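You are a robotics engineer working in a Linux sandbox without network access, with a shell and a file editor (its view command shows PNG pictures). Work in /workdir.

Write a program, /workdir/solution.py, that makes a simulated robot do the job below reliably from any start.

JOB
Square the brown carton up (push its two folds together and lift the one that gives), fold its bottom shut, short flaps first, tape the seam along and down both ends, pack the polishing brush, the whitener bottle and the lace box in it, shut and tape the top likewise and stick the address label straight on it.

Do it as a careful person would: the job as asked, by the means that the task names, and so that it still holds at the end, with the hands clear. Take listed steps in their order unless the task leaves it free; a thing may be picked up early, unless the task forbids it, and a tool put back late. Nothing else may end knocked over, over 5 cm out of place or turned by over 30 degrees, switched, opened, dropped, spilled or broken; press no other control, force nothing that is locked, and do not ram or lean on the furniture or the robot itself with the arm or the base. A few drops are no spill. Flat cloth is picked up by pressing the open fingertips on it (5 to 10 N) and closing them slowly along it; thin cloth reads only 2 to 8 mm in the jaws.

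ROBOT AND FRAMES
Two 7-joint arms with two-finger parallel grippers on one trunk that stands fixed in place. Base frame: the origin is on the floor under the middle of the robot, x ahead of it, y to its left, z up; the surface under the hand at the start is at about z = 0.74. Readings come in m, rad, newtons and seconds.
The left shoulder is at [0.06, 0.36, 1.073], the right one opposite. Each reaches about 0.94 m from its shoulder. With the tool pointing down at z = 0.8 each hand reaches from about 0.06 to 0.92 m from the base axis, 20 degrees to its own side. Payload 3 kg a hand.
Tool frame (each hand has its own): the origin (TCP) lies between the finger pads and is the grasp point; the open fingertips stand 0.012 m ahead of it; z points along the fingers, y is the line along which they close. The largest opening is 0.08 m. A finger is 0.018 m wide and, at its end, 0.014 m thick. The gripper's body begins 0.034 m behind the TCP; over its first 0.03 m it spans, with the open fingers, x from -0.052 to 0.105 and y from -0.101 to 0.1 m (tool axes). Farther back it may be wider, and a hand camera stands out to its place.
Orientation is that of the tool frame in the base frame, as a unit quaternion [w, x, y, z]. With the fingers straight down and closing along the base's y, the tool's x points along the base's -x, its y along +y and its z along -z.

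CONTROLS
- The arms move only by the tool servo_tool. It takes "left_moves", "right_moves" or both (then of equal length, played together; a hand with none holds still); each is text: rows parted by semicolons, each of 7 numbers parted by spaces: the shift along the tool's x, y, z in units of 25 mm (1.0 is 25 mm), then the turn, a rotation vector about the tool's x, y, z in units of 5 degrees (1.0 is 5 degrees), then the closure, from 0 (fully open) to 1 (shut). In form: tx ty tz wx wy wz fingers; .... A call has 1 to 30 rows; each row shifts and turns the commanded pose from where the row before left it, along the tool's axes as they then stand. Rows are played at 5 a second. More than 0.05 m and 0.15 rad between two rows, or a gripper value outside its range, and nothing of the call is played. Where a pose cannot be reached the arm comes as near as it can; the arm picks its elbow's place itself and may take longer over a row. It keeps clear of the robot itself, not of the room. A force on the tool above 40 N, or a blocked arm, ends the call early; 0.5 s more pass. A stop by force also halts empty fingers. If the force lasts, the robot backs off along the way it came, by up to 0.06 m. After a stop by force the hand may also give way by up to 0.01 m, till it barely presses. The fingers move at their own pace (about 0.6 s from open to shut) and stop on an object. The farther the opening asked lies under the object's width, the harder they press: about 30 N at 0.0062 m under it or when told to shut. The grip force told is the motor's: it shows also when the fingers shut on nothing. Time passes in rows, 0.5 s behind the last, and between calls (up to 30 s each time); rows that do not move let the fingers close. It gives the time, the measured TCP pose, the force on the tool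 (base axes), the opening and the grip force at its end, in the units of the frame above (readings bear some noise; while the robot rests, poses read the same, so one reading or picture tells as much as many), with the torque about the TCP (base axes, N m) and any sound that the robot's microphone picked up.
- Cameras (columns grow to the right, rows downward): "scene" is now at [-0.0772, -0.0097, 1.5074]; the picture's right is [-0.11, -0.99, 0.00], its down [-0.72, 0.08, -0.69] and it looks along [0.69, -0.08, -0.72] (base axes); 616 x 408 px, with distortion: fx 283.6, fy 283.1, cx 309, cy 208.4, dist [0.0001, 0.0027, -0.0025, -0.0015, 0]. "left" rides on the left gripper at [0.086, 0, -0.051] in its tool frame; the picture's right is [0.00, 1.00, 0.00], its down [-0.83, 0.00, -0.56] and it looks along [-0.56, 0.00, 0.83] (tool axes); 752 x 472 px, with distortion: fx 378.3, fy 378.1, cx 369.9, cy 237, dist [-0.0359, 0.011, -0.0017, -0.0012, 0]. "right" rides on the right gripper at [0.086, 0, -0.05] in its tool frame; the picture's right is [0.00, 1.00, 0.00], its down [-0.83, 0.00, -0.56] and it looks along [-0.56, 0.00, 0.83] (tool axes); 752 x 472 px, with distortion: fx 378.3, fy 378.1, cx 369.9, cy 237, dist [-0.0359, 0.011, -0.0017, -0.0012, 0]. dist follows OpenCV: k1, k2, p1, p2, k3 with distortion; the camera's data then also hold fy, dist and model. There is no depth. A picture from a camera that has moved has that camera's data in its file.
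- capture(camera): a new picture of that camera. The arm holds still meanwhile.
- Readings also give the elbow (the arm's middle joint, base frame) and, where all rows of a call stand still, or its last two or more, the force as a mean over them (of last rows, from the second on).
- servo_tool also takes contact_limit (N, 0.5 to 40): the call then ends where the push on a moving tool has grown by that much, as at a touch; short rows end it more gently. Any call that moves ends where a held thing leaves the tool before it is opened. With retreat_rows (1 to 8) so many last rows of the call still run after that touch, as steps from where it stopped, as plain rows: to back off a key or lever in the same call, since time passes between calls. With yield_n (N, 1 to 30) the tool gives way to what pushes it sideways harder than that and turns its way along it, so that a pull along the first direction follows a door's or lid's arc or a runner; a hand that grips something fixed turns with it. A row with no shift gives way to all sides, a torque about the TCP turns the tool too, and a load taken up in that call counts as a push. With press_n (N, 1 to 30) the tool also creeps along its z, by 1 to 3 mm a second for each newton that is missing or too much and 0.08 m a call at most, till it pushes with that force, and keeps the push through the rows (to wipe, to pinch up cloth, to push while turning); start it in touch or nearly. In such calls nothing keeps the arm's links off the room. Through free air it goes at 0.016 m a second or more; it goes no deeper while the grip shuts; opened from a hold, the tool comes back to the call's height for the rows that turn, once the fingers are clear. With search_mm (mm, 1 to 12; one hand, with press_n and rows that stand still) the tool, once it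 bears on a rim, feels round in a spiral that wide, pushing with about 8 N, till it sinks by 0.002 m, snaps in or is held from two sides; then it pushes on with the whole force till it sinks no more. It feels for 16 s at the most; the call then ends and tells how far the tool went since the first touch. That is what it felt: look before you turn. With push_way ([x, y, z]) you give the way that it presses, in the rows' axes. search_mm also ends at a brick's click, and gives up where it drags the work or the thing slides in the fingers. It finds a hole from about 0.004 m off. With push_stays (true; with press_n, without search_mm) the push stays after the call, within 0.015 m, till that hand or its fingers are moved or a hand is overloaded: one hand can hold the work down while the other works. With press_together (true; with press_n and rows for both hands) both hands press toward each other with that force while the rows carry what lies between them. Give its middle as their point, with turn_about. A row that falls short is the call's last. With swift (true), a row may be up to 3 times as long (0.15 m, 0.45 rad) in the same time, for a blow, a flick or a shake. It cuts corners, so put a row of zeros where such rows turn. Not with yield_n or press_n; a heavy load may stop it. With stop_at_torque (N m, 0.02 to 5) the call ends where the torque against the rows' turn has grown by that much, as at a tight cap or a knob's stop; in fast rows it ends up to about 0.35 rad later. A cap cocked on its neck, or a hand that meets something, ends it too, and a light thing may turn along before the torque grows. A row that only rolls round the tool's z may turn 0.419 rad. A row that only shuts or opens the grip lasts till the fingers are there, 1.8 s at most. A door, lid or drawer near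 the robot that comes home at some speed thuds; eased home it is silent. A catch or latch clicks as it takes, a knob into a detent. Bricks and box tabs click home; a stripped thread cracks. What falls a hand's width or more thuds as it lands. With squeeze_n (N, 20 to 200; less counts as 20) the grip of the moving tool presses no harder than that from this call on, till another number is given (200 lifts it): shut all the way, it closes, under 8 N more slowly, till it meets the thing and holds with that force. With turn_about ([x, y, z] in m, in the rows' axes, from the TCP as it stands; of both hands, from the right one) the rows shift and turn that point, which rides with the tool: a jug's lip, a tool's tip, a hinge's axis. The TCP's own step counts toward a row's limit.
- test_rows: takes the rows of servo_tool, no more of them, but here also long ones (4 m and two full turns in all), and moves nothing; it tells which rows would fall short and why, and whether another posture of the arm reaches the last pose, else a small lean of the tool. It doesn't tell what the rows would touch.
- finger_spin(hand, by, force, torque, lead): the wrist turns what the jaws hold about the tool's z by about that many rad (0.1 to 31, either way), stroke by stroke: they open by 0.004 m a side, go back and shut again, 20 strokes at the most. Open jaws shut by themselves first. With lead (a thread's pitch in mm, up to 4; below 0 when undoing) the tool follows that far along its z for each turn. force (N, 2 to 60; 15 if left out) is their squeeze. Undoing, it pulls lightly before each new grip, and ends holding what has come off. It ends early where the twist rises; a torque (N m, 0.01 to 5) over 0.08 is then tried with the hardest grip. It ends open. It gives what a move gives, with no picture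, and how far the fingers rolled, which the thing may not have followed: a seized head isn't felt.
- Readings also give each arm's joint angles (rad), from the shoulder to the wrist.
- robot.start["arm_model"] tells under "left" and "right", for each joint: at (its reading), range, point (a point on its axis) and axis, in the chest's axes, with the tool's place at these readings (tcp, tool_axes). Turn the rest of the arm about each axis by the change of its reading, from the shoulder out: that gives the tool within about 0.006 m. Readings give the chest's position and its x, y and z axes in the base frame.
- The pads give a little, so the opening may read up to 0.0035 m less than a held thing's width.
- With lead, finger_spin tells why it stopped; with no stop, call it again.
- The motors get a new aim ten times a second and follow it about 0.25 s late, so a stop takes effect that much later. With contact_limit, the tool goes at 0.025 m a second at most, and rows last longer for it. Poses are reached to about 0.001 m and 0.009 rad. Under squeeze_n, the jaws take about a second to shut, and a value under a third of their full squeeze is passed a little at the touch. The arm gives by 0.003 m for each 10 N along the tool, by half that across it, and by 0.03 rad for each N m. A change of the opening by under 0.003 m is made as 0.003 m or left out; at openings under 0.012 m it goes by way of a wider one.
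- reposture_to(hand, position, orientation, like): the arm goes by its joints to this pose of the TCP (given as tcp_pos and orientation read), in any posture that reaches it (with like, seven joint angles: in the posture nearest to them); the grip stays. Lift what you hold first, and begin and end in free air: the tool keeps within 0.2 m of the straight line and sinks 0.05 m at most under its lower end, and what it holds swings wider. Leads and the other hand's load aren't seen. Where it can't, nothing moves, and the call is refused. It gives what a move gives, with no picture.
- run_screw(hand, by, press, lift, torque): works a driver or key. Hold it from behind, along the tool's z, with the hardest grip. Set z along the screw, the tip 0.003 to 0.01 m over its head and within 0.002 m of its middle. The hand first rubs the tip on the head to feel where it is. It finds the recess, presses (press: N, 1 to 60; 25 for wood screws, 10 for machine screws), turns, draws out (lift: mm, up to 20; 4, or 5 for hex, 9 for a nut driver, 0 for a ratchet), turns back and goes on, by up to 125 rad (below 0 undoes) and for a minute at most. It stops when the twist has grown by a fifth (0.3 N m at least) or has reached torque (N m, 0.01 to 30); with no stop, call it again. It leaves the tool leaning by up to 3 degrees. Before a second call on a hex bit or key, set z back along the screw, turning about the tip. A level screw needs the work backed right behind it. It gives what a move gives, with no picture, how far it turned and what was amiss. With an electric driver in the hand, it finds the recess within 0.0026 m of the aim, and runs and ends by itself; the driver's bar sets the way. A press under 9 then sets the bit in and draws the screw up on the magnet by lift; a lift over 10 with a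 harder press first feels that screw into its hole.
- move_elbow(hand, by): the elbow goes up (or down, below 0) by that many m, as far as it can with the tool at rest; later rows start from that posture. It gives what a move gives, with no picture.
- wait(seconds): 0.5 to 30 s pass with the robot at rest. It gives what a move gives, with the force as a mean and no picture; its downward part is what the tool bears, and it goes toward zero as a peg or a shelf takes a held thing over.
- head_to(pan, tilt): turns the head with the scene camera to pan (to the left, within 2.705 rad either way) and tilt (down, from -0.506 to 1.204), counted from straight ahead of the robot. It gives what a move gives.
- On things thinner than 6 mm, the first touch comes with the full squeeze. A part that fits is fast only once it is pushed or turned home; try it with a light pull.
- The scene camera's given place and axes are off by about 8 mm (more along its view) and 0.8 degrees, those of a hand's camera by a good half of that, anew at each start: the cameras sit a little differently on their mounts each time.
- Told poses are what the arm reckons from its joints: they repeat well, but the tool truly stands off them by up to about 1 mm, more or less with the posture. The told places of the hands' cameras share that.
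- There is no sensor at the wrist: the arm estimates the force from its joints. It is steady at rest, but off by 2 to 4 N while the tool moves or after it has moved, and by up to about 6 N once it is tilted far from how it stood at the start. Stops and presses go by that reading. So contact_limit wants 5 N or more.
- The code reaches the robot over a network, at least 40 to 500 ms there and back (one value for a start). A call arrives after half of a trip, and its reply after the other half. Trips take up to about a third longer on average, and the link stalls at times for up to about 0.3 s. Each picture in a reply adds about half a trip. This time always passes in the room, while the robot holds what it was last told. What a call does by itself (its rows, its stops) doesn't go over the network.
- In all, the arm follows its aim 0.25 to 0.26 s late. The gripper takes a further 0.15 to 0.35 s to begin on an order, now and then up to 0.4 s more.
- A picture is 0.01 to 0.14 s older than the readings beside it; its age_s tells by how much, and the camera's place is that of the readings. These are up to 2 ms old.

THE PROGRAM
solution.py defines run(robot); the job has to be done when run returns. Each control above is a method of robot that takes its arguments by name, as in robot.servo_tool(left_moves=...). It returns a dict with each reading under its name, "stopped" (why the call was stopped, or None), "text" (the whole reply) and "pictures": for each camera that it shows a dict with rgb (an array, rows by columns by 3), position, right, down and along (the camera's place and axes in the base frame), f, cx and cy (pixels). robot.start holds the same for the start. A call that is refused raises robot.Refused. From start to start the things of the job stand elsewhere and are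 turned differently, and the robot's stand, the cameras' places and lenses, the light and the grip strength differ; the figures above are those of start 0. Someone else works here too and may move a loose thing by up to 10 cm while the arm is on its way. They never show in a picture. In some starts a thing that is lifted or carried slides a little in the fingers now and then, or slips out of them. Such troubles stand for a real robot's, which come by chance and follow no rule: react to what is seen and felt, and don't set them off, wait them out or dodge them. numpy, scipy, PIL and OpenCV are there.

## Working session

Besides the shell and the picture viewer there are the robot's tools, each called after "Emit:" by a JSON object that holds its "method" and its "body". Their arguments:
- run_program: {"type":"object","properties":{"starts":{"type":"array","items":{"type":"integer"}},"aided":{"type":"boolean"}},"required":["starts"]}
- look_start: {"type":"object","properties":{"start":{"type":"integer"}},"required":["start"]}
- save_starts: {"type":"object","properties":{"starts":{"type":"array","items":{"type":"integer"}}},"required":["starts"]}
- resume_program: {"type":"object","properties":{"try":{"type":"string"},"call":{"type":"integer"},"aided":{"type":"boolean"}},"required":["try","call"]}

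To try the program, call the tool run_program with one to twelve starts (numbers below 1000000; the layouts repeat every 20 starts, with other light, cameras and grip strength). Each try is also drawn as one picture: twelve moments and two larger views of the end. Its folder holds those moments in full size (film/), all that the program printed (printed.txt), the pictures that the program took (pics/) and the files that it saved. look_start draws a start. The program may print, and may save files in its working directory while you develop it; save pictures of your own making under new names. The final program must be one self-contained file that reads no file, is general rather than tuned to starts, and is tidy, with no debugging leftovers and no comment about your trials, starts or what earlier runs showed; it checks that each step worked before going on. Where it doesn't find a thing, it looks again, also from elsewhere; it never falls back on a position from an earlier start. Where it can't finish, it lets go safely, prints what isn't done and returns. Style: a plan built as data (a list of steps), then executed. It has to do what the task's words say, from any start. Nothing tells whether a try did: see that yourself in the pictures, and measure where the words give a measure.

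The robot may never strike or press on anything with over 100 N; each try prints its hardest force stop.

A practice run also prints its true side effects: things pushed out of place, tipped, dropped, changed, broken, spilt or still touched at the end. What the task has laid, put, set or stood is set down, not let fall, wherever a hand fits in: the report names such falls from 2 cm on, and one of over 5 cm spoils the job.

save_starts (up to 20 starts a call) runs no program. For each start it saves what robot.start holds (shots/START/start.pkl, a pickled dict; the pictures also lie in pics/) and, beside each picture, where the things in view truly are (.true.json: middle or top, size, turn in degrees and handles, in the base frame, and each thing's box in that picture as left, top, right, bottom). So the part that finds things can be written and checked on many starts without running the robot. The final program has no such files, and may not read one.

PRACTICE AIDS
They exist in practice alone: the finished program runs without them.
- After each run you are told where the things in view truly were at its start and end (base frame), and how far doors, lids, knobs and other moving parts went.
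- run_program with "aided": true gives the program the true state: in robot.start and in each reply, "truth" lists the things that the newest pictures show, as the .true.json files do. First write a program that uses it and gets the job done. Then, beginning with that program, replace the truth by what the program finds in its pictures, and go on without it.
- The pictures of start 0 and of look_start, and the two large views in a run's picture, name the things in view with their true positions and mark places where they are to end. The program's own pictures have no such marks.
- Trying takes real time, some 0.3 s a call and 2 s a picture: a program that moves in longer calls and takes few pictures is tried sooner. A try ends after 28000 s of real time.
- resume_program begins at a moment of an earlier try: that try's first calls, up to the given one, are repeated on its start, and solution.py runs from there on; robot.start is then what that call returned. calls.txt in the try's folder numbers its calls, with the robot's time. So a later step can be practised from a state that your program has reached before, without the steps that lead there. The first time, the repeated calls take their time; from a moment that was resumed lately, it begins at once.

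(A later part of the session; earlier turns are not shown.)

```bash
cd /workdir && cat parts/44_views.py parts/46_carton.py
```

```text
# ---------------------------------------------------------------- pictures

class View:
    """An undistorted picture with its camera's place, the colours relative to the table's, and what the arms hide."""

    def __init__(self, picture, mount, balls):
        self.mount = mount
        self.told_place = np.array(picture["position"])
        self.told_axes = np.column_stack([picture[axis] for axis in ("right", "down", "along")])
        self.focus = vec(picture["f"], picture.get("fy", picture["f"]))
        self.centre = vec(picture["cx"], picture["cy"])
        K = np.array([[self.focus[0], 0, self.centre[0]], [0, self.focus[1], self.centre[1]], [0, 0, 1]])
        rgb = cv2.undistort(np.asarray(picture["rgb"], np.float32), K, np.array(picture.get("dist", np.zeros(5))))
        self.size = np.array(rgb.shape[1::-1])
        red, green, blue = np.moveaxis(np.log(cv2.GaussianBlur(rgb, (0, 0), 0.8) + 8), 2, 0)
        colour = np.dstack([green, red - green, blue - green])
        self.rays = self.ray(np.dstack(np.meshgrid(*(np.arange(n) for n in self.size))))
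        self.arm_depth = self.depth_of(*balls)
        wood = (np.abs(colour - vec(4.9, 0.1, -0.35)) < vec(1.1, 0.22, 0.26)).all(2) & (self.arm_depth > 2)
        self.colour = (colour - (np.median(colour[wood], 0) if wood.any() else 0)).astype(np.float32)
        self.redness = redness = self.colour[..., 1] - 0.5 * self.colour[..., 2]
        self.tone = np.dstack([2 * np.exp(self.colour[..., 0] / 2), 2.5 * redness])
        self.card = np.interp(cv2.GaussianBlur(redness, (0, 0), 1.2), (-0.08, 0, 0.04, 0.1, 0.16), (-1, 0, 1, 1, -1))

    def camera(self):
        """The camera's place and axes, set right by what is known of its mount."""
        return (self.told_place + self.told_axes @ self.mount[:3],
                self.told_axes @ cv2.Rodrigues(self.mount[3:].copy())[0])

    def ray(self, pixels):
        flat = (pixels - self.centre) / self.focus
        rays = np.concatenate([flat, np.ones_like(flat[..., :1])], -1) @ self.camera()[1].T
        return rays / np.linalg.norm(rays, axis=-1, keepdims=True)

    def project(self, points):
        place, axes = self.camera()
        own = (points - place) @ axes
        return own[..., :2] / np.maximum(own[..., 2:], 0.01) * self.focus + self.centre

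    def on_level(self, rays, z):
        place = self.camera()[0]
        return place + rays * (z - place[2]) / np.minimum(rays[..., 2:], -1e-3)

    def depth_of(self, centres, radii):
        """For each pixel, how far away the nearest of the balls is."""
        offsets = centres - self.camera()[0]
        far = np.linalg.norm(offsets, axis=1)
        apart = far > radii + 0.035
        offsets, far, radii = offsets[apart], far[apart], radii[apart] + 0.004 + 0.012 * far[apart]
        hit = self.rays[2::4, 2::4] @ offsets.T > np.sqrt(far ** 2 - radii ** 2)
        return cv2.resize(np.where(hit, far - radii, 9).min(2, initial=9), self.size, interpolation=cv2.INTER_NEAREST)

    def sample(self, image, pixels):
        flat = pixels.reshape(len(pixels), -1, 2).astype(np.float32)
        values = cv2.remap(image.astype(np.float32, copy=False), flat, None, cv2.INTER_LINEAR)
        return values.reshape(pixels.shape[:-1] + image.shape[2:])

    def shows(self, points):
        """Whether points lie in the picture and in front of the arms."""
        depth = self.sample(cv2.erode(self.arm_depth, np.ones((3, 3))), self.project(points))
        return depth > np.linalg.norm(points - self.camera()[0], axis=-1)


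# ---------------------------------------------------------------- the loose things

Kind = namedtuple("Kind", "parts colour yaws")
Sighting = namedtuple("Sighting", "pose view outline match seen")


def prism(x, y, length, width, low, high, rounding=0.0):
    """The corners of an upright block or cylinder that stands on the table, in its thing's axes."""
    corners = [vec(x + np.sign(cos(a)) * (length / 2 - rounding), y + np.sign(sin(a)) * (width / 2 - rounding), 0)
               + rounding * heading(a) for a in (np.arange(7.5, 360, 15) if rounding else range(45, 360, 90))]
    return np.array([corner + (TABLE + z) * Z for corner in corners for z in (low, high)])


def white(light, red, blue):
    return (light > np.maximum(-0.35, cv2.dilate(light, np.ones((7, 7))) - 0.5)) & (blue > 0.11) & (abs(red + 0.11) < 0.14)


BRUSH, BOTTLE, BOX, LABEL = "polishing brush", "whitener bottle", "lace box", "address label"
GUN, LEAFLET = "tape gun", "leaflet"
GOODS = (BOX, BRUSH, BOTTLE)
SYMMETRY = {BOX: 180, BRUSH: 180, BOTTLE: 0.01, LABEL: 180, GUN: 360}
KINDS = {
    BOX: Kind([prism(0, 0, 0.085, 0.048, 0.001, 0.03)],
              lambda light, red, blue: (red > 0.17) & (red - blue > 0.38), (-60, 0, 60)),
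    BRUSH: Kind([prism(0, 0, 0.118, 0.041, 0.021, 0.035, 0.011)],
                lambda light, red, blue: (red + 0.5 * blue > 0.085) & (red < 0.4) & (blue > -0.13) & (red > 0.02),
                (-60, 0, 60)),
    BOTTLE: Kind([prism(0, 0, 0.028, 0.028, 0.0555, 0.071, 0.014)], lambda light, red, blue: red < -0.3, (0,)),
    GUN: Kind([prism(0.036, 0.0095, 0.074, 0.074, 0.0535, 0.0545, 0.037),
               prism(-0.087, -0.017, 0.129, 0.02, 0.016, 0.044, 0.004)],
              lambda light, red, blue: (red > 0.36) & (blue > -0.12), range(0, 360, 60)),
    LABEL: Kind([prism(0, 0, 0.114, 0.076, 0.0745, 0.075)], white, (-30, 0, 30)),
    LEAFLET: Kind([np.array([(x, y, z) for y in (-0.21, 0.21) for x, z in ((0, TABLE), (0.1, 1.03))])], white, (0,)),
}


def posed(points, pose):
    """Points of a thing that stands at (x, y, yaw)."""
    return points @ turn(Z, pose[2]).T + vec(pose[0], pose[1], 0)


def hulls(view, kind, pose):
    flat = [view.project(posed(part, pose)) for part in kind.parts]
    return [points[cv2.convexHull(points.astype(np.float32), returnPoints=False)[:, 0]] for points in flat]


def misfit(view, kind, pose, outline):
    """How many pixels the outline lies outside of the thing, less an even spread that blur accounts for."""
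    distances = []
    for hull in hulls(view, kind, pose):
        sides = np.roll(hull, -1, 0) - hull
        normals = sides[:, ::-1] * (1, -1) / (np.linalg.norm(sides, axis=1, keepdims=True) + 1e-9)
        distances.append((outline @ normals.T - (hull * normals).sum(1)).max(1))
    distances = np.min(distances, 0)
    return distances - np.clip(np.average(distances, weights=1 / (1 + (distances / 2) ** 4)), -1.5, 1.5)


def shape_of(view, outlines):
    mask = np.zeros(view.arm_depth.shape, np.uint8)
    for outline in outlines:
        cv2.fillConvexPoly(mask, np.clip(outline, -5000, 5000).round().astype(np.int32), 1)
    return mask > 0


def sightings(view, kind, free):
    """Every patch of the kind's colour in the free part of a picture, with the pose that fits it, the best first."""
    inner = cv2.erode(free.astype(np.uint8), np.ones((5, 5)), borderValue=0)
    mask = cv2.morphologyEx((kind.colour(*np.moveaxis(view.colour, 2, 0)) & free).astype(np.uint8),
                            cv2.MORPH_CLOSE, np.ones((3, 3)))
    mask = cv2.morphologyEx(mask, cv2.MORPH_OPEN, np.ones((3, 3)))
    corners = np.concatenate(kind.parts)
    middle, reach = corners.mean(0), np.linalg.norm(np.ptp(corners, axis=0)[:2])
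    patches = [c[:, 0] for c in cv2.findContours(mask, cv2.RETR_EXTERNAL, cv2.CHAIN_APPROX_NONE)[0] if len(c) > 14]
    places = np.array([view.on_level(view.ray(patch.mean(0)), middle[2]) for patch in patches])
    found = []
    for patch, place in zip(patches, places):
        group = [patch] if len(kind.parts) == 1 else [
            p for p, other in zip(patches, places) if np.linalg.norm(other - place) < 0.7 * reach]
        outline = np.concatenate(group)
        spread = view.on_level(view.ray(outline), middle[2])
        outline = outline[inner[outline[:, 1], outline[:, 0]] > 0].astype(float)
        if len(outline) < 12 or not 0.4 < np.linalg.norm(np.ptp(spread, axis=0)) / reach < 2.6:
            continue
        outline = outline[::1 + len(outline) // 90]
        fits = [least_squares(lambda pose: misfit(view, kind, pose, outline),
                              [*(spread.mean(0) - turn(Z, yaw) @ middle)[:2], yaw], x_scale=(0.01, 0.01, 10),
                              loss="soft_l1", max_nfev=12) for yaw in kind.yaws]
        pose = least_squares(lambda pose: misfit(view, kind, pose, outline), min(fits, key=lambda f: f.cost).x,
                             x_scale=(0.01, 0.01, 10), loss="cauchy", max_nfev=20).x
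        pose[2] = wrap(pose[2])
        shapes = hulls(view, kind, pose)
        model, filled = shape_of(view, shapes) & free, cv2.fillPoly(np.zeros_like(mask), group, 1) > 0
        found.append(Sighting(pose, view, outline, (model & filled).sum() / (model | filled).sum(),
                              model.sum() / (1 + sum(cv2.contourArea(shape.astype(np.float32)) for shape in shapes))))
    return sorted(found, key=lambda s: -s.match * min(1, s.seen + 0.2))


def table_top(view):
    """The table, from where its wood begins ahead of the robot and ends to the right."""
    xs, ys = np.arange(0.1, 1.3, 0.004), np.arange(0.3, -1.4, -0.01)
    grid = np.stack(np.broadcast_arrays(xs[:, None], ys, TABLE), -1)
    light, red, blue = np.moveaxis(view.sample(view.colour, view.project(grid)), 2, 0)
    shown = view.shows(grid)
    wood = (light > -0.45) & (np.abs(red) < 0.12) & (np.abs(blue) < 0.1) & shown
    ahead = ys > -0.45
    rows = np.flatnonzero(wood[:, ahead].sum(1) > 0.5 * np.maximum(shown[:, ahead].sum(1), 20))
    if not len(rows):
        raise Trouble("the table is not to be seen")
    front = xs[rows[0]]
    deep = (xs > front + 0.25) & (xs < front + 0.6)
    right = ys[np.flatnonzero(wood[deep].sum(0) > 0.3 * np.maximum(shown[deep].sum(0), 10))[-1]]
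    return upright_block((front + 0.34, right + 1.0), 0, 0.68, 2.0, TABLE - 0.04, TABLE)


def calibrate(seen, mounts):
    """Adjusts the cameras' mounts so that all sightings of each thing agree. Gives the things' poses."""
    names = list(seen)
    spread = np.concatenate([np.repeat((0.006, 0.01) if camera == "scene" else (0.003, 0.005), 3) for camera in mounts])

    def residuals(numbers):
        for mount, values in zip(mounts.values(), numbers[:18].reshape(3, 6)):
            mount[:] = values
        misses = [misfit(s.view, KINDS[name], pose, s.outline) for name, pose in zip(names, numbers[18:].reshape(-1, 3))
                  for s in seen[name]]
        return np.concatenate([numbers[:18] / spread]
                              + [np.sign(m) * np.sqrt(np.log1p(m ** 2) * 20 / len(m)) for m in misses])

    numbers = np.concatenate([np.zeros(18)] + [np.median([s.pose for s in seen[name]], 0) for name in names])
    scale = np.concatenate([spread, np.tile((0.005, 0.005, 3), len(names))])
    numbers = least_squares(residuals, numbers, x_scale=scale, max_nfev=40, ftol=1e-4).x
    residuals(numbers)
    return dict(zip(names, numbers[18:].reshape(-1, 3)))

# ---------------------------------------------------------------- the carton

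LENGTH, WIDTH, HEIGHT = 0.24, 0.17, 0.101
CARD, FLAP, TAPE = 0.0035, 0.085, 0.048
LYING, BOTTOM_UP, UPRIGHT = "lying", "bottom up", "upright"
SHUT, FOLDED = (90, 90, 90, 90), 36
RIM = {BOTTOM_UP: 0.9255, UPRIGHT: 0.8415}


def face_shares(firsts, seconds):
    """Weights that turn a panel's four corners into a grid of points on it."""
    return np.array([((1 - a) * (1 - b), a * (1 - b), a * b, (1 - a) * b) for a in firsts for b in seconds])


class Carton(namedtuple("Carton", "stance x y yaw shear flaps", defaults=(90, (0, 0, 0, 0)))):
    """The carton's middle, the heading of its length, the angle between its walls and those of its upper flaps.

    Walls and flaps are counted from the front one, which lies on the side away from `across`.
    """

    @property
    def along(self):
        return heading(self.yaw)

    @property
    def across(self):
        return heading(self.yaw + 90)

    @property
    def middle(self):
        return vec(self.x, self.y, 0)

    @property
    def shut(self):
        return min(self.flaps[::2]) > 78

    def at(self, along, across, up):
        """A point measured from the middle of the standing carton's rim."""
        return self.middle + along * self.along + across * self.across + (RIM[self.stance] + up) * Z

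    def frame(self):
        """The middle of the tube and its axes, the last of which runs through it."""
        if self.stance == LYING:
            return (self.middle + (TABLE + CARD + WIDTH * sin(self.shear) / 2) * Z,
                    np.column_stack([self.along, Z, -self.across]))
        return self.at(0, 0, -HEIGHT / 2), np.column_stack([self.along, self.across, Z])

    def panels(self):
        """The bare outer faces of the walls, the upper flaps and, while they are open, the lower flaps."""
        long, short = LENGTH * X, WIDTH * heading(self.shear)
        corners = np.array([0 * X, long, long + short, short]) - (long + short) / 2
        walls, upper, lower = [], [], []
        bare = (FLAP - TAPE / 2, 0.002) if self.shut else (FLAP, FLAP)
        for k, angle in enumerate(self.flaps):
            a, b = corners[k], corners[(k + 1) % 4]
            run = unit(b - a)
            out, half = cross(run, Z), (HEIGHT / 2 - CARD * (k % 2)) * Z
            walls.append(np.array([a - half, b - half, b + half, a + half]) + CARD * out)
            for flaps, way, fold, reach in ((upper, 1, angle, bare[k % 2]), (lower, -1, 0, FLAP)):
                hinge = np.array([a + 0.002 * run, b - 0.002 * run]) + way * half
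                hinge += CARD * (out * cos(fold) + way * Z * sin(fold))
                flaps.append(np.vstack([hinge, hinge[::-1] + reach * (way * Z * cos(fold) - out * sin(fold))]))
        middle, axes = self.frame()
        return np.array(walls + upper + lower * (self.stance != UPRIGHT)) @ axes.T + middle

    def block(self):
        middle, axes = self.frame()
        own = ((self.panels() - middle) @ axes).reshape(-1, 3)
        return Block(middle + axes @ (own.min(0) + own.max(0)) / 2, axes, np.ptp(own, axis=0) / 2)

    def body(self):
        """The block of the standing carton without its upper flaps and its rim."""
        return lowered(self._replace(flaps=SHUT).block(), 0.012)

    def overhang(self, edge):
        return edge - self.panels()[..., 0].min()

    def points(self):
        return (face_shares(np.linspace(0, 1, 9), (0, 0.5, 1)) @ self.panels()).reshape(-1, 3)

    def room(self, blocks):
        """How far the carton keeps from the blocks."""
        return clearance(self.points(), 0.0, blocks)

    def numbers(self):
        return vec(self.x, self.y, self.yaw, self.shear, *self.flaps)

    def with_numbers(self, numbers):
        return Carton(self.stance, *numbers[:4], tuple(numbers[4:]))


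def edge_pieces(view, carton):
    """The visible pieces of the carton's edges, as a function that gives five points of each for any such carton."""
    panels = carton.panels()
    picks = []
    for p, flat in enumerate(view.project(panels)):
        for k in range(4):
            hinge = k % 2 == 0 if p < 4 else k == 0
            if not hinge or (4 <= p < 8 and carton.flaps[p - 4] > 40) or (p < 4 and k == 0 and carton.stance == UPRIGHT):
                count = round(np.linalg.norm(flat[k] - flat[(k + 1) % 4]) / 16)
                picks += [(p, k, (n + np.linspace(0.1, 0.9, 5)) / count) for n in range(count)]
    p, k, share = (np.array(column) for column in zip(*picks))

    def points(panels):
        return panels[p, k][:, None] + share[..., None] * (panels[p, (k + 1) % 4] - panels[p, k])[:, None]

    marks, eye = points(panels), view.camera()[0]
    visible = view.shows(marks).all(1)
    sight = (eye - marks) / np.linalg.norm(eye - marks, axis=2, keepdims=True)
    for a, b, _, d in panels:
        inverse = np.linalg.inv(np.column_stack([b - a, d - a, unit(cross(b - a, d - a))]))
        own, way = (marks - a) @ inverse.T, sight @ inverse.T
        far = -own[..., 2] / (way[..., 2] + 1e-9)
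        hit = own[..., :2] + far[..., None] * way[..., :2]
        visible &= ((far > 0.002) & (np.abs(hit - 0.5) < 0.495).all(2)).sum(1) < 2
    p, k, share = p[visible], k[visible], share[visible]
    return (lambda other: points(other.panels())), p


def normals_of(pixels):
    run = pixels[..., -1, :] - pixels[..., 0, :]
    return run[..., ::-1] * (1, -1) / (np.linalg.norm(run, axis=-1, keepdims=True) + 1e-9)


def edge_strength(view, pixels, normals):
    """From 0 to 1, how much of an edge the picture shows along each piece."""
    step = view.sample(view.tone, pixels + normals[..., None, :]) - view.sample(view.tone, pixels - normals[..., None, :])
    mean = np.linalg.norm(step.mean(-2), axis=-1)
    return mean / (mean + 0.08)


def carton_scores(view, carton, shifts):
    """How well the picture's edges and colours bear out the carton, for each of some shifts."""
    marks = edge_pieces(view, carton)[0](carton)[:, ::2]
    faces = (face_shares((0.08, 0.5, 0.92), (0.15, 0.85)) @ carton.panels()).reshape(-1, 3)
    faces = faces[view.shows(faces)]
    if min(len(marks), len(faces)) < 8:
        return np.zeros(len(shifts))
    pixels = view.project(marks + shifts[:, None, None])
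    return (np.minimum(edge_strength(view, pixels, normals_of(pixels)) / 0.62, 1).mean(1)
            + 0.6 * view.sample(view.card, view.project(faces + shifts[:, None])).mean(1)) / 1.6


def search_carton(view, guesses, reach):
    """The few best of the guesses, each shifted by up to a reach to where it fits the picture best."""
    steps = np.arange(-reach, reach + 0.001, 0.005)
    shifts = np.array([(x, y, 0) for x in steps for y in steps])
    rated = []
    for guess in guesses:
        scores = carton_scores(view, guess, shifts)
        x, y, _ = shifts[scores.argmax()]
        rated.append((scores.max(), guess._replace(x=guess.x + x, y=guess.y + y)))
    return [guess for _, guess in sorted(rated, key=lambda pair: -pair[0])[:4]]


def refine_carton(view, carton):
    """Draws the carton's edges onto the picture's. Gives the carton and how well it then fits."""
    prior = carton.numbers()
    rigid = carton.shear < 4 or carton.stance == UPRIGHT or carton.shut
    spread = vec(0.02, 0.02, 5, 0.1 if rigid else 5, *[0.3 if carton.stance == LYING else 4] * 4)
    for reach in (4, 2.5, 2):
        points, _ = edge_pieces(view, carton)
        pixels = view.project(points(carton))
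        normals = normals_of(pixels)
        offsets = np.arange(-reach, reach + 0.1, 0.25)
        profile = edge_strength(view, pixels + offsets[:, None, None, None] * normals[:, None], normals)
        best = (profile / (1 - profile) * np.exp(-0.5 * (offsets[:, None] / reach) ** 2)).argmax(0)
        weight = profile[best, np.arange(len(best))] * (best > 0) * (best < len(offsets) - 1)
        found = (pixels[:, 2] * normals).sum(1) + offsets[best]

        def residuals(numbers):
            miss = (view.project(points(carton.with_numbers(numbers))[:, 2]) * normals).sum(1) - found
            return np.concatenate([2 * weight * np.sign(miss) * np.sqrt(np.log1p(miss ** 2)), (numbers - prior) / spread])

        carton = carton.with_numbers(least_squares(residuals, carton.numbers(), x_scale=spread, max_nfev=8).x)
    return carton, carton_scores(view, carton, np.zeros((1, 3)))[0]
```

```bash
cd /workdir && cat parts/50_ways.py
```

```text
# ---------------------------------------------------------------- ways to set the carton up

def shut_tips(point, normal, R):
    """The pose in which the shut fingertips touch a surface at a point."""
    own = np.abs(normal @ R)
    return placed(point + normal * (0.009 * own[0] + 0.014 * own[1]), R, TIP * Z, 0.0)


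def with_hover(poses, height, gap=None):
    """The poses, begun and ended from above."""
    return [shifted(poses[0], height * Z, gap), *poses, shifted(poses[-1], height * Z, gap)]


def glide(first, last, steps):
    """Cartons evenly spaced from after the first up to the last."""
    return [first.with_numbers(first.numbers() + (last.numbers() - first.numbers()) * k / steps)
            for k in range(1, steps + 1)]


def dragging_ways(path, hand):
    """The shut fingers press on the flat carton and draw it along."""
    end = -1 if hand == "left" else 1
    ways = []
    for yaw, nearer in itertools.product((0, 45, -45, 90, -90), (0, 0.07)):
        spots = [c.middle + end * (0.14 - 0.0005 * abs(yaw)) * c.along - nearer * c.across for c in path]
        poses = [placed(spot + (TABLE + 0.008 + 0.002 * end) * Z, tool_axes(-Z, -end * heading(c.yaw + yaw)), TIP * Z, 0.0)
                 for spot, c in zip(spots, path)]
        ways.append(Way(with_hover(poses, 0.08), cost=0.003 * abs(yaw) + 2 * nearer))
    return ways


def opening_ways(carton, hand):
    """The fingertips' edges push the two folds together; the right one follows its fold up and back."""
    outward, lean = (-carton.along, 6) if hand == "left" else (carton.along, 8)
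    R = tool_axes(leaning(outward, lean), -carton.along)
    poses = []
    for k, shear in enumerate((2, 2, 5, 8, 14, 21, 30, 40, 50, 60, 70, 80, 89, 75, 60, 45, 35, 25, 25)):
        squeeze = np.interp(k, (0, 1, 3, 6, 17, 18), (-0.012, 0.007, 0.0055, 0.001, 0.001, -0.011))
        fold = np.interp(shear, (2, 90), (0, 0.02)) - (LENGTH + WIDTH) / 2
        if hand == "left":
            stop = max(CARD * sin(shear), (CARD - 0.0612 * cos(shear)) / sin(shear) + 0.0368)
            along, up = fold - stop + squeeze, np.interp(k, (6, 9), (0.003, 0.006))
        else:
            along, up = fold + LENGTH + WIDTH * cos(shear) - squeeze, 0.003 + WIDTH * sin(shear)
        edge = vec(-0.009 if hand == "left" else 0.009, 0, TIP)
        poses.append(placed(carton.middle + along * carton.along + (TABLE + up) * Z, R, edge, 0.0))
    return [Way(with_hover(poses, 0.11))]


def standing_ways(carton, goal):
    """One finger hooks under the upper layer's near flap; the hand tips the tube up, pinches it and sets it down."""
    span = HEIGHT + 2 * FLAP
    pivot = carton.middle + carton.across * span / 2 + TABLE * Z
    lip = -carton.across * span + (CARD + WIDTH * sin(carton.shear)) * Z
    drag = goal.at(0, WIDTH * sin(goal.shear) / 2, FLAP) - (pivot + turn(-carton.along, 90) @ lip)
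    ways = []
    for camera, pitch, skew, along in itertools.product((1, -1), (40, 50), (-15, 0, 30), (0, 0.05)):
        def hold(angle, gap, by=0.0 * Z):
            R = tool_axes(leaning(-carton.across, 90 - max(angle, pitch)), -camera * carton.along) @ turn(Y, skew)
            point = pivot + turn(-carton.along, angle) @ lip + along * carton.along + by
            return placed(point, R, vec(0, -camera * gap / 2, -0.013 + 0.0002 * abs(skew)), gap)

        poses = [hold(0, 0.05, by) for by in (0.1 * Z - 0.05 * carton.across, -0.01 * Z - 0.035 * carton.across, -0.01 * Z)]
        poses += [hold(angle, 0.05) for angle in (0, 10, 20, 28, 35)]
        poses += [hold(35, gap) for gap in (0.04, 0.03, 0.02, 0.01, 0)]
        poses += [hold(35 + 55 * k, 0, k * (drag + 0.008 * Z)) for k in np.linspace(0, 1, 7)[1:]]
        poses += [hold(90, 0, drag)]
        poses += [poses[-1]._replace(gap=0.04), shifted(poses[-1], 0.08 * Z, 0.04)]
        ways.append(Way(poses, cost=0.01 * (pitch - 40) + 0.003 * abs(skew) + 2 * along))
    return ways


def pinching_ways(path, hand):
    """The hand pinches a short flap of the standing carton and goes along with it through a path."""
    lifts = [0] + [0.003] * (len(path) - 2) + [0]
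    ways = []
    for end in (1, -1):
        for camera in (1, -1):
            poses = []
            for carton, lift in zip(path, lifts):
                run = heading(carton.yaw + carton.shear)
                point = carton.at(end * LENGTH / 2, 0, 0.06 + lift) + end * cross(run, Z) * CARD / 2
                poses.append(Pose(point, tool_axes(-Z, camera * run), 0.0))
            poses = [poses[0]._replace(gap=0.045), *poses, poses[-1]._replace(gap=0.045)]
            ways.append(Way(with_hover(poses, 0.07), end if hand == "left" else -end))
    return ways


def caging_ways(path, hand):
    """The open fingers straddle a corner of a carton whose flaps are folded, and go along with it through a path."""
    ways = []
    for (end, side), (lean, camera) in itertools.product(itertools.product((1, -1), repeat=2), ((0, 1), (20, 1), (0, -1))):
        poses = []
        for carton, off in ((path[0], 0.016), *((carton, -0.002) for carton in path), (path[-1], 0.016)):
            out = unit(end * carton.along + side * carton.across)
            point = carton.at(end * (LENGTH / 2 + CARD), side * (WIDTH / 2 + CARD), -0.02) + (off - 0.035) * out
            poses.append(placed(point, tool_axes(leaning(out, lean), camera * out), vec(-0.009 * camera, 0, TIP), 0.07))
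        if camera > 0 or path[0].shut:
            ways.append(Way(with_hover(poses, 0.08), (end + 2 * side) * (1 if hand == "left" else -1)))
    return ways


# ---------------------------------------------------------------- ways to pick things up

Grip = namedtuple("Grip", "point axes width")
ROLLER, ROLLER_RADIUS = vec(0.142, -0.0495, TABLE + 0.03), 0.012
GRIPS = {
    BOX: [Grip(vec(0.006 * camera, 0, TABLE + 0.021), tool_axes(-Z, camera * X), 0.048) for camera in (1, -1)],
    BRUSH: [Grip(vec(-0.014 * camera, 0, TABLE + 0.029), tool_axes(-Z, camera * X), 0.042) for camera in (1, -1)],
    BOTTLE: [Grip((TABLE + 0.068) * Z, tool_axes(leaning(heading(a), 20), heading(a)), 0.028) for a in range(0, 360, 30)],
    GUN: [Grip(vec(-0.046, -0.017, ROLLER[2]), tool_axes(leaning(-X, tilt), camera * X), 0.022)
          for camera, tilt in ((-1, 0), (1, 0), (1, 25))],
}
BULKS = {
    BOX: [(x, 0, 0.015, 0.03) for x in (-0.02, 0.02)],
    BRUSH: [(x, 0, 0.019, 0.03) for x in (-0.04, 0, 0.04)],
    BOTTLE: [(0, 0, 0.025, 0.03)],
    GUN: [*((0.036 + 0.028 * cos(a), 0.01 + 0.028 * sin(a), 0.03, 0.031) for a in range(0, 360, 60)),
          *((*ROLLER[:2], z, 0.013) for z in (0.015, 0.045)), (0.105, -0.028, 0.03, 0.026),
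          *((x, -0.017, 0.03, 0.018) for x in (-0.08, -0.11, -0.138))],
}


def load_of(name, grip):
    """Balls that cover a thing, in the axes of the tool that holds it."""
    balls = np.array(BULKS[name])
    return (balls[:, :3] + TABLE * Z - grip.point) @ grip.axes, balls[:, 3]


def fetching_ways(pose, grips):
    """The hand comes down on a thing that stands at a pose."""
    holds = [Pose(posed(grip.point, pose), turn(Z, pose[2]) @ grip.axes, min(grip.width + 0.036, 0.072)) for grip in grips]
    return [Way([shifted(hold, 0.11 * Z), hold], note=grip) for hold, grip in zip(holds, grips)]


def sliding_ways(top, by):
    """The shut fingers press on a thing's top and slide it along."""
    return [Way(with_hover([placed(point - 0.003 * Z, tool_axes(-Z, heading(yaw)), TIP * Z, 0.0) for point in (top, top + by)], 0.08))
            for yaw in range(0, 360, 30)]


# ---------------------------------------------------------------- ways to shut and tape it

HANDOVER, RESUME, TOP_GIVE = 6, 9, 0.006


def short_flap_ways(carton, hand):
    """The open hand's inner finger folds a short flap in and down, then creases it against its wall."""
    line = [(-0.025, 0.125), (-0.025, 0.065), (-0.01, 0.065), (0.015, 0.055), (0.03, 0.04), (0.04, 0.02), (0.042, 0),
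            (0.042, -0.038), (0.026, -0.038), (0.042, -0.038), (0.042, 0.02), (0.03, 0.125)]
    ways = []
    for end in (1, -1):
        out = end * carton.along
        for side in (1, -1):
            R = tool_axes(-Z, side * carton.across * cos(20) + out * sin(20))
            inner = vec(0, -0.047 * np.sign(R[:, 1] @ out), TIP)
            poses = [placed(carton.at(end * (LENGTH / 2 - d), 0, z - 0.003), R, inner, OPEN) for d, z in line]
            ways.append(Way(poses, end if hand == "left" else -end))
    return ways


def long_flap_ways(carton, hand):
    """The shut fingers push a long flap over from outside, press it and lift off."""
    line = [(0, 0.125, 0.03), (0, 0.066, 0.03), (0, 0.066, 0.004), (15, 0.066, 0), (35, 0.06, 0), (60, 0.052, 0),
            (78, 0.045, 0), (92, 0.042, 0), (50, 0.052, 0.004), (25, 0.08, 0.02), (0, 0.125, 0.03)]
    ways = []
    for side in (1, -1):
        out = side * carton.across
        holds = [(tool_axes(leaning(out, lean), turn(Z, yaw) @ out), 0.004 * abs(lean - 20) + 0.003 * abs(yaw))
                 for lean in (0, 15, 30, 45) for yaw in (-30, 0, 30)]
        for end in (1, -1):
            for skew in (0, 30, 60):
                towards = end * carton.along * cos(skew) + out * sin(skew)
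                holds.append((tool_axes(leaning(towards, 24), towards), 0.15))
        for R, cost in holds:
            poses = []
            for angle, radius, off in line:
                normal = out * cos(angle) + Z * sin(angle)
                point = carton.at(0, side * WIDTH / 2, 0) + radius * (Z * cos(angle) - out * sin(angle))
                poses.append(shut_tips(point + normal * (CARD + off), normal, R))
            ways.append(Way(poses, side if hand == "left" else -side, cost))
    return ways


def tape_ways(carton, grip):
    """The gun's roller runs up one end wall, along the seam and down the other end wall, clearing the corners."""
    end, r = LENGTH / 2 + CARD, ROLLER_RADIUS
    wall, top = end + r - 0.012, r - TOP_GIVE
    ways = []
    for way in (1, -1):
        travel = way * carton.along
        for first, last, cost in ((-10, 51, 0), (3, 46, 0.1)):
            line = [(-end - 0.05, 0.04, first), (-end - 0.03, -0.058, first), (-wall, -0.058, first),
                    (-wall, r + 0.012, first), (-end + 0.008, top, first / 2), (-end + 0.004, top, first / 2),
                    (-0.06, top, 8), (-0.02, top, 16), (0.02, top, 24), (0.06, top - 0.001, 33),
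                    (end - 0.003, top - 0.001, last), (end + 0.028, r, last), (end + 0.028, -0.014, last),
                    (wall, -0.014, last), (wall, 0, last), (wall, -0.056, last),
                    (end + 0.035, -0.055, last), (end + 0.07, 0.06, 35)]
            poses = []
            for along, up, lean in line:
                x, y = leaning(travel, lean), leaning(travel, 90 + lean)
                axes = np.column_stack([x, y, cross(x, y)])
                roller = carton.at(way * along, 0, CARD + up)
                poses.append(Pose(roller + axes @ (grip.point - ROLLER), axes @ grip.axes, 0.0))
            ways.append(Way(poses, way, cost, grip))
    return ways


def holding_ways(carton, way):
    """At the seam's far end each fingertip takes a long flap down, closing in as the flap does."""
    ways = []
    for yaw, lean, camera in itertools.product((0, 12, -12, 24, -24), (0, 25, 45), (1, -1)):
        towards = way * heading(carton.yaw + yaw)
        R = tool_axes(leaning(towards, lean), camera * towards)
        ways.append(Way([placed(carton.at(way * (0.1 - 0.04 * abs(sin(yaw))), 0, up), R,
                                vec(camera * 0.009 * bool(lean), 0, TIP), gap)
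                         for up, gap in ((0.09, OPEN), (0.052, OPEN), (0.025, 0.063), (CARD, 0.058))], cost=0.005 * abs(yaw)))
    return ways


def steadying_ways(carton, way):
    """The shut fingers press on the top, behind the gun or beside its track."""
    ways = []
    for along, across in ((-0.05, 0), (-0.1, 0), (-0.1, 0.06), (-0.1, -0.06), (-0.04, 0.06), (0.03, -0.072)):
        for azimuth, (lean, camera) in itertools.product(range(0, 360, 45), ((20, 0), (20, 90), (45, 180))):
            R = tool_axes(leaning(heading(azimuth), lean), heading(azimuth + camera))
            pose = shut_tips(carton.at(way * along, way * across, CARD), Z, R)
            ways.append(Way([shifted(pose, up * Z) for up in (0.05, 0.015, 0)], cost=abs(along) + 5 * abs(across)))
    return ways


def inspecting_ways(carton, way):
    """The hand's camera looks at one end of the seam and the wall below it."""
    ways = []
    for yaw, slant, camera in itertools.product((0, 25, -25), (48, 36, 24), (1, -1)):
        out = way * heading(carton.yaw + yaw)
        eye = carton.at(way * 0.09, 0, 0) - 0.28 * leaning(out, slant)
        pose = placed(eye, tool_axes(leaning(out, slant - 30 * camera), camera * out), CAMERA, OPEN)
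        ways.append(Way([pose], cost=0.004 * abs(yaw) + 0.015 * (48 - slant)))
    return ways


def turning_line(carton, out):
    """Points on the axis that the carton is rolled about, beside one wall, with the roll that goes with each."""
    half = np.abs(carton.frame()[1].T @ out) @ (LENGTH / 2, WIDTH / 2, 0) + CARD
    before, after, clamp = RIM[BOTTOM_UP] - 0.072, TABLE + 0.075, -0.005
    line = [(0.035, before + 0.12, 0), (0.016, before, 0), (clamp, before, 0), (clamp, before + 0.03, 0)]
    line += [(clamp, 0.99, roll) for roll in range(0, 181, 30)]
    line += [(clamp, after + 0.02, 180), (clamp, after - 0.001, 180), (0.016, after, 180), (0.04, after + 0.1, 180)]
    return [(carton.middle + (half + off) * out + z * Z, roll) for off, z, roll in line]


def rolling_ways(carton, out):
    """The spread fingertips lie nearly flat on a wall, where alone they have a hold, and roll the carton over."""
    ways = []
    for sense, level in itertools.product((1, -1), (30, 90, 150)):
        poses = []
        for point, roll in turning_line(carton, out):
            lean = np.interp(roll, (level - 30, level + 30), (11, -11))
            R = turn(out, sense * roll) @ tool_axes(leaning(out, 90 - lean), -Z)
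            poses.append(placed(point + 0.009 * abs(sin(lean)) * out, R, TIP * Z, 0.05))
        ways.append(Way(poses))
    return ways


def backing_ways(carton, out):
    """The edge of the shut fingertips is the pivot on the opposite wall."""
    ways = []
    for (lean, camera), swivel in itertools.product(((42, -1), (26, -1), (26, 1)), (0, 35, -35, 65, -65)):
        R = turn(out, swivel) @ tool_axes(leaning(out, 90 - lean), camera * Z)
        ways.append(Way([placed(point - 0.006 * Z, R, vec(0.009 * camera, 0, TIP), 0.0)
                         for point, _ in turning_line(carton, out)], cost=0.002 * abs(swivel)))
    return ways


# ---------------------------------------------------------------- ways to pack it

ENTRY = [(0, 0.012, 0.259, 10, 0), (0, 0.012, 0.142, 10, 0), (0, 0.028, 0.138, 10, 0), (0.006, 0.027, 0.104, 5, 5)]
STOWAGE = {
    BOX: (-1, -1, [*ENTRY, (0.028, 0.0265, 0.064, 0, 18), (0.028, 0.0265, 0.044, 0, 18), (0.028, 0.0265, 0.034, 0, 18)]),
    BRUSH: (1, 1, [*ENTRY, (0.033, 0.0265, 0.064, 0, 18), (0.033, 0.0265, 0.049, 0, 18), (0.021, 0.0265, 0.043, 0, 11),
                   (0.021, 0.0265, 0.036, 0, 11)]),
    BOTTLE: (-1, 1, [(0, 0.052, 0.294, -20, 0), (0, 0.052, 0.159, -20, 0), (0, 0.041, 0.149, -20, 0),
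                     (0.022, 0.042, 0.124, -20, 7), (0.023, 0.045, 0.088, -20, 7), (0.018, 0.045, 0.083, -20, 0),
                     (0.018, 0.045, 0.073, -20, 0)]),
}


def stowing_ways(carton, name):
    """The hand barely fits the carton, so first one side of it and then the other passes the flaps' edges.

    The things end close together in the middle, where the short flaps do not sweep.
    """
    end, side, line = STOWAGE[name]
    poses = []
    for along, across, height, pitch, roll in line:
        R = turn(-end * carton.across, roll) @ tool_axes(leaning(side * carton.across, pitch), -side * carton.across)
        poses.append(Pose(carton.at(end * along, side * across, TABLE + height - RIM[UPRIGHT]), R, 0.0))
    return [Way(poses + [shifted(poses[-1], up * Z, GRIPS[name][0].width + 0.016) for up in (0.04, 0.19)])]


# ---------------------------------------------------------------- ways to label it

LABEL_LENGTH, LABEL_TAB = 0.114, 0.03
LABEL_LOAD = (np.array([(x, 0, z) for x in (-0.02, 0.02) for z in (0.04, 0.09)]), np.full(4, 0.025))


def by_the_tab(root, ahead, pitch, camera, gap):
    """The pose in which the fingers have the label's tab between them, with the tab's root at a point."""
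    return placed(root, tool_axes(leaning(-ahead, 90 - pitch), camera * cross(Z, ahead)), (TIP + 0.016) * Z, gap)


def peeling_ways(pose, camera):
    """The fingers take the tab that overhangs the feeder and draw it up and forward."""
    ahead = heading(pose[2])
    root = posed(vec(LABEL_TAB - LABEL_LENGTH / 2, 0, TABLE + 0.075), pose)
    line = [(-0.04, 0.08, 0.04), (-0.035, -0.006, 0.04), (0, -0.006, 0.04), (0, 0, 0.02), (0, 0, 0), (0.036, 0.073, 0),
            (0.036, 0.16, 0)]
    return [Way([by_the_tab(root + far * ahead + up * Z, ahead, 42, camera, gap) for far, up, gap in line])]


def laying_ways(carton, camera):
    """The hanging label's far end goes down first and the rest bends after it; then the fingers slide off the tab."""
    ways = []
    for way in (1, -1):
        ahead, end = way * carton.along, carton.at(way * LABEL_LENGTH / 2, -0.041, CARD + 0.002)
        line = [(40, 49, 0.06), (40, 49, 0.002), (43, 40, 0), (47, 30, 0), (52, 20, 0), (58, 11, 0)]
        poses = [by_the_tab(end + up * Z - (LABEL_LENGTH - LABEL_TAB) * leaning(-ahead, 90 - slope), ahead, pitch, camera, 0.0)
                 for pitch, slope, up in line]
        poses += [shifted(poses[-1], up * Z - back * poses[-1].R[:, 2], 0.012) for up, back in ((0, 0), (0.002, 0.025), (0.06, 0.04))]
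        ways.append(Way(poses))
    return ways


def dabbing_ways(carton, pose):
    """The shut fingers press the label down along its middle and at its corners. A stroke would drag the carton."""
    spots = [(x, 0) for x in (0, -0.023, -0.046, 0.023, 0.046)] + [(x, y) for x in (0.046, -0.046) for y in (0.022, -0.022)]
    ways = []
    for yaw, lean in itertools.product(range(0, 360, 90), (0, 25)):
        R = tool_axes(leaning(heading(pose[2] + yaw), lean), heading(pose[2] + yaw))
        poses = [shut_tips(posed(vec(x, y, RIM[carton.stance] + CARD), pose), Z, R) for x, y in spots]
        ways.append(Way(with_hover(poses, 0.07), cost=0.01 * lean))
    return ways
```

```bash
cd /workdir && cat parts/60_bench.py parts/70_steps.py parts/71_handle.py
```

```text
# ---------------------------------------------------------------- what is known of the workplace

def blocks_of(name, pose):
    """Blocks that cover a thing where it stands."""
    def block(x, y, yaw, length, width, height):
        return upright_block(posed(vec(x, y, 0), pose), pose[2] + yaw, length, width, TABLE, TABLE + height)

    if name == GUN:
        return ([block(0.036, 0.011, yaw, 0.104, 0.06, 0.058) for yaw in (0, 60, 120)]
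                + [block(-0.088, -0.017, 0, 0.135, 0.035, 0.048), block(0.115, -0.03, -30, 0.09, 0.04, 0.058)])
    if name == LEAFLET:
        axes = turn(Z, pose[2]) @ turn(Y, 19)
        return [Block(posed(TABLE * Z, pose) + axes @ vec(0.074, 0, 0.15), axes, vec(0.08, 0.215, 0.16))]
    return [block(*{BOX: (0, 0, 0, 0.085, 0.048, 0.03), BRUSH: (0, 0, 0, 0.12, 0.042, 0.038),
                    BOTTLE: (0, 0, 0, 0.04, 0.04, 0.071), LABEL: (0.014, 0, 0, 0.142, 0.12, 0.076)}[name])]


def looking_ways(target, gap):
    """The hand's camera circles over a point."""
    ways = []
    for first in range(0, 360, 45):
        poses = []
        for azimuth in range(first, first + 151, 30):
            R = tool_axes(leaning(heading(azimuth), -17), heading(azimuth))
            poses.append(placed(target - 0.34 * leaning(heading(azimuth), 17), R, CAMERA, gap))
        ways.append(Way(poses))
    return ways


def for_both(ways, *arguments):
    return {hand: ways(*arguments, hand) for hand in HANDS}


class Bench:
    """The robot's knowledge of the table and what is on it, and the means to keep that up to date."""

    def __init__(self, robot):
        self.robot = robot
        self.hands = Hands(robot)
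        self.planner = self.hands.planner
        self.mounts = {camera: np.zeros(6) for camera in ("scene", *HANDS)}
        self.table, self.fixed = None, []
        self.carton, self.maybe = None, []
        self.things, self.held, self.rated = {}, {}, {}

    @property
    def edge(self):
        return self.table.centre[0] - self.table.half[0]

    def blocks(self, *without):
        """Everything that is not to be touched."""
        return self.fixed + [block for name, pose in self.things.items() if name not in without
                             for block in blocks_of(name, pose)]

    def everything(self):
        return self.blocks() + ([self.carton.block()] if self.carton else [])

    # looking

    def view(self, camera="scene"):
        return View(self.robot.capture(camera=camera)["pictures"][camera], self.mounts[camera], self.hands.all_balls())

    def free(self, view):
        """Where a picture shows the table's top, hidden neither by the arms nor by the carton."""
        floor = view.on_level(view.rays, TABLE)
        free = (view.arm_depth > 2) & (np.abs(floor - self.table.centre)[..., :2] < self.table.half[:2] - 0.004).all(2)
        if self.carton and self.carton.shear > 10:
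            free &= ~cv2.dilate(shape_of(view, view.project(self.carton.panels())).astype(np.uint8), np.ones((5, 5))).astype(bool)
        return free

    def sight(self, view, name, near=None, seen=0.7):
        """The best sighting of a thing, or None."""
        for s in sightings(view, KINDS[name], self.free(view)):
            if s.match > 0.55 and s.seen > seen and (near is None or math.dist(s.pose[:2], near[:2]) < 0.16):
                return s
        return None

    def note_room(self, view):
        """Walls behind and to the right of the table, cupboards behind the robot, and the leaflets."""
        self.table = table_top(view)
        right = self.table.centre[1] - self.table.half[1]
        self.fixed = [upright_block((self.edge + 1.2, 0), 0, 1, 4, 0, 2.5),
                      upright_block((0.5, right - 0.52), 0, 4, 1, 0, 2.5),
                      upright_block((self.edge - 0.96, right - 0.05), 0, 1, 1, 0, 2.5)]
        for s in sightings(view, KINDS[LEAFLET], self.free(view)):
            if s.match > 0.7 and s.seen > 0.15 and s.pose[0] > self.edge + 0.3 and abs(s.pose[2]) < 40:
                self.fixed += blocks_of(LEAFLET, s.pose)

    def aim_head(self, pan=0.0, tilt=0.0):
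        self.hands.now = self.robot.head_to(pan=math.atan2(-0.1, self.edge + 0.3) + pan,
                                            tilt=math.atan2(0.7, self.edge + 0.28) + tilt)

    def review(self, view):
        """Notes the new places of things that have been moved, and names them."""
        moved = []
        for name, pose in self.things.items():
            s = self.sight(view, name, pose, seen=0.6)
            if s and math.dist(s.pose[:2], pose[:2]) > 0.012:
                self.things[name] = s.pose
                moved.append(name)
        return moved

    def fit_carton(self, view, guesses, reach):
        fits = [refine_carton(view, guess) for guess in search_carton(view, guesses, reach)]
        return max(fits, key=lambda fit: fit[1], default=(None, 0))

    def expect(self, likeliest, *others):
        """Notes the states that the next move may leave the carton in."""
        self.maybe = [likeliest, self.carton, *others]
        self.carton = likeliest

    def locate(self):
        """Clears the view and finds the carton and the loose things anew."""
        self.hands.park(self.everything())
        view = self.view()
        carton, score = self.fit_carton(view, self.maybe, 0.035)
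        if score < 0.8:
            turned = [c._replace(yaw=c.yaw + yaw) for c in self.maybe for yaw in range(-24, 25, 6)]
            carton, score = max((carton, score), self.fit_carton(view, turned, 0.12), key=lambda fit: fit[1])
        if score < 0.65:
            raise Trouble("the carton is not to be made out")
        self.carton, self.maybe = carton, [carton]
        self.review(view)
        return carton

    def recheck(self):
        """Makes sure that nothing was moved while the arms were on their way."""
        view = self.view()
        shifts = np.array([(x, y, 0) for x in np.arange(-0.11, 0.111, 0.005) for y in np.arange(-0.11, 0.111, 0.005)])
        scores = carton_scores(view, self.carton, shifts)
        here = scores[np.linalg.norm(shifts, axis=1) < 0.008].max()
        moved = self.review(view) + ["carton"] * bool(scores.max() > max(here + 0.1, 0.6))
        if moved:
            raise Trouble("moved meanwhile: " + ", ".join(moved))

    # reaching

    def choose(self, ways, bulk=(), without=(), each=12, close=()):
        """The merit and the best choice for each hand that has ways; another hand is taken as parked."""
        rated = {}
        for h in ways:
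            rated[h] = self.planner.rate(h, ways[h], self.blocks(*without), bulk, self.hands.load[h], each, close)
            if not rated[h]:
                return 0, None
        if len(rated) == 2:
            return self.planner.pair(rated["left"], rated["right"])
        merit, choice = beside(rated[h], *self.hands.parked_balls(OTHER[h]))
        return merit, choice and {h: choice}

    def choose_either(self, ways, **options):
        return max((self.choose({h: ways}, **options) for h in HANDS), key=lambda rated: rated[0])

    def pickings(self, name, hand, carton, moved=0 * X):
        """The good choices with which a hand can pick a thing up beside the carton, the best first."""
        key = (name, hand, repr(self.things), repr(moved))
        if key not in self.rated:
            ways = fetching_ways(self.things[name] + moved, GRIPS[name])
            choices = self.planner.rate(hand, ways, self.blocks(name), each=THOROUGH)
            self.rated[key] = varied([choice for choice in choices if choice.merit > 0.4], 40)
        block = carton.block()
        return [choice for choice in self.rated[key] if clearance(*choice.balls, [block]).min() > 0.008]

    def take_up(self, rated, busy=None):
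        """Brings the hands to the beginnings of their chosen ways. Gives the ways' poses."""
        if not rated[1]:
            raise Trouble("the arms cannot reach there")
        self.hands.take_up(rated[1], self.everything(), busy)
        return {h: choice.way.poses for h, choice in rated[1].items()}

    def begin(self, rated):
        """Takes up the chosen ways, sets the fingers and looks once more."""
        tracks = self.take_up(rated)
        self.hands.play(tracks, 0, 1, hold=2)
        self.recheck()
        return tracks

# ---------------------------------------------------------------- the steps

def find_things(bench):
    """Finds the loose things with the head's camera, turning the head where one is missing."""
    seen = {}
    for pan, tilt in ((0, 0), (0.3, 0), (-0.3, 0), (0, 0.25), (0, -0.25)):
        bench.aim_head(pan, tilt)
        view = bench.view()
        if not seen:
            bench.note_room(view)
        for name in (*GOODS, LABEL, GUN):
            if not seen.get(name):
                seen[name] = bench.sight(view, name, seen=0.5)
        if all(seen.values()):
            if pan or tilt:
                bench.aim_head()
            bench.things = {name: s.pose for name, s in seen.items()}
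            return seen
    raise Trouble("not found: " + ", ".join(name for name in seen if not seen[name]))


def survey(bench):
    """Finds everything, and sets the three cameras right against each other on the loose things."""
    hands = bench.hands
    bench.note_room(View(bench.robot.start["pictures"]["scene"], bench.mounts["scene"], hands.all_balls()))
    hands.park(bench.blocks())
    seen = {name: [s] for name, s in find_things(bench).items()}
    for hand, names in (("left", (*GOODS, LABEL)), ("right", (GUN,))):
        places = np.array([bench.things[name][:2] for name in names])
        target = vec(*(places.min(0) + places.max(0)) / 2, TABLE + 0.04)
        poses = bench.take_up(bench.choose({hand: looking_ways(target, OPEN)}))[hand]
        for part in (poses[:1], poses[1:4], poses[4:]):
            hands.move(hand, *part, swing=0.145, hold=1)
            view = bench.view(hand)
            for name in names:
                seen[name] += filter(None, [bench.sight(view, name, bench.things[name])])
    hands.park(bench.blocks())
    view = bench.view()
    for name, first in list(bench.things.items()):
        again = bench.sight(view, name, first, seen=0.5)
        if len(seen[name]) < 3 or not again or math.dist(again.pose[:2], first[:2]) > 0.008:
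            del seen[name]
            continue
        seen[name] = [s._replace(pose=vec(*s.pose[:2], first[2] + wrap(s.pose[2] - first[2], SYMMETRY[name])))
                      for s in seen[name] + [again]]
    if GUN not in seen or len(seen) < 3:
        raise Trouble("too few things were seen from all sides")
    poses = calibrate(seen, bench.mounts)
    bench.things = {name: poses[name] if name in poses else getattr(bench.sight(view, name, seen=0.5), "pose", pose)
                    for name, pose in bench.things.items()}
    bench.note_room(view)
    between_y = (bench.things[LABEL][1] + bench.things[GUN][1]) / 2
    guesses = [Carton(LYING, bench.edge + 0.2, between_y, yaw, 2) for yaw in range(-135, -44, 3)]
    bench.carton, score = bench.fit_carton(view, guesses, 0.16)
    if score < 0.7:
        raise Trouble("the flat carton is not to be seen")
    bench.maybe = [bench.carton]

def take(bench, hand, name, pickings, squeeze):
    """Picks a thing up from the table, after a last look at it from above."""
    hands, pose = bench.hands, bench.things[name]
    merit, choice = beside(pickings, *hands.parked_balls(OTHER[hand]))
    bench.begin((merit, choice and {hand: choice}))
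    seen = bench.sight(bench.view(hand), name, pose, seen=0.3)
    if not seen:
        raise Trouble(f"the {name} is not under the hand")
    print(name, 'seen', seen.pose - pose, seen.match, seen.seen, file=bench.robot.log)
    change = vec(*(seen.pose - pose)[:2], wrap(seen.pose[2] - pose[2], SYMMETRY[name]))
    if np.linalg.norm(change[:2]) > 0.008 or abs(change[2]) > 8:
        bench.things[name] = seen.pose
        raise Trouble(f"the {name} has been moved")
    grip, pose = choice.way.note, pose + change * (seen.seen > 0.85)
    hold = fetching_ways(pose, [grip])[0].poses[1]
    hands.move(hand, shifted(hold, 0.055 * Z), step=0.015)
    if hands.move(hand, hold, step=0.005, hold=1, contact_limit=10):
        raise Trouble(f"the {hand} hand met something above the {name}")
    hands.grip({hand: 0}, hold=6, squeeze_n=squeeze)
    if abs(hands.gap(hand) - grip.width) > 0.005:
        raise Trouble(f"the {hand} hand missed the {name}")
    del bench.things[name]
    bench.held[hand], hands.load[hand] = (name, grip, pose), load_of(name, grip)
    hands.shift(hand, 0.11 * Z, step=0.015)


def put_back(bench, hand, aside=0 * X):
    """Sets what a hand holds down where it was taken from, or aside from there."""
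    hands = bench.hands
    name, grip, pose = bench.held[hand]
    pose = pose + aside
    hover, hold = bench.take_up(bench.choose({hand: fetching_ways(pose, [grip])}, [bench.carton.block()], each=THOROUGH))[hand]
    hands.alight({hand: hold._replace(gap=0)})
    hands.grip({hand: hold.gap})
    del bench.held[hand]
    bench.things[name], hands.load[hand] = pose, NO_LOAD
    hands.move(hand, hover, step=0.025)


def move_aside(bench, name, suits):
    """Moves one of the goods by the shortest free shift that suits. The bottle is carried, the others are slid."""
    hands, pose, bulk = bench.hands, bench.things[name], [bench.carton.block()]
    block, = blocks_of(name, pose)
    others = bench.blocks(name) + bulk
    needed = min(0.008, clearance(points_of(block), 0.0, others) - 0.001)
    shifts = sorted(itertools.product((0.03, 0.045, 0.06, 0.08, 0.11), range(0, 360, 30)),
                    key=lambda shift: shift[0] * (1 + abs(sin(shift[1]))))
    for by in (far * heading(pose[2] + way) for far, way in shifts):
        swept = np.concatenate([points_of(block) + k * by for k in (0.3, 0.6, 1)])
        if clearance(swept, 0.0, others) < needed or pose[0] + by[0] < bench.edge + 0.045 or not suits(by):
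            continue
        if name == BOTTLE:
            for hand in HANDS:
                grips = [choice.way.note for choice in bench.pickings(name, hand, bench.carton, by)]
                pickings = [c for c in bench.pickings(name, hand, bench.carton) if any(c.way.note is grip for grip in grips)]
                if pickings:
                    take(bench, hand, name, pickings, GENTLE)
                    return put_back(bench, hand, by)
            continue
        rated = bench.choose_either(sliding_ways(block.centre + block.half * Z, by), bulk=bulk, without=[name])
        if rated[0] > 0.3:
            tracks = bench.begin(rated)
            hands.alight({h: poses[1] for h, poses in tracks.items()})
            hands.play(tracks, 2, 3, step=0.003, hold=1)
            hands.play(tracks, 3)
            bench.locate()
            return
    raise Trouble(f"there is no room to move the {name} aside")
```

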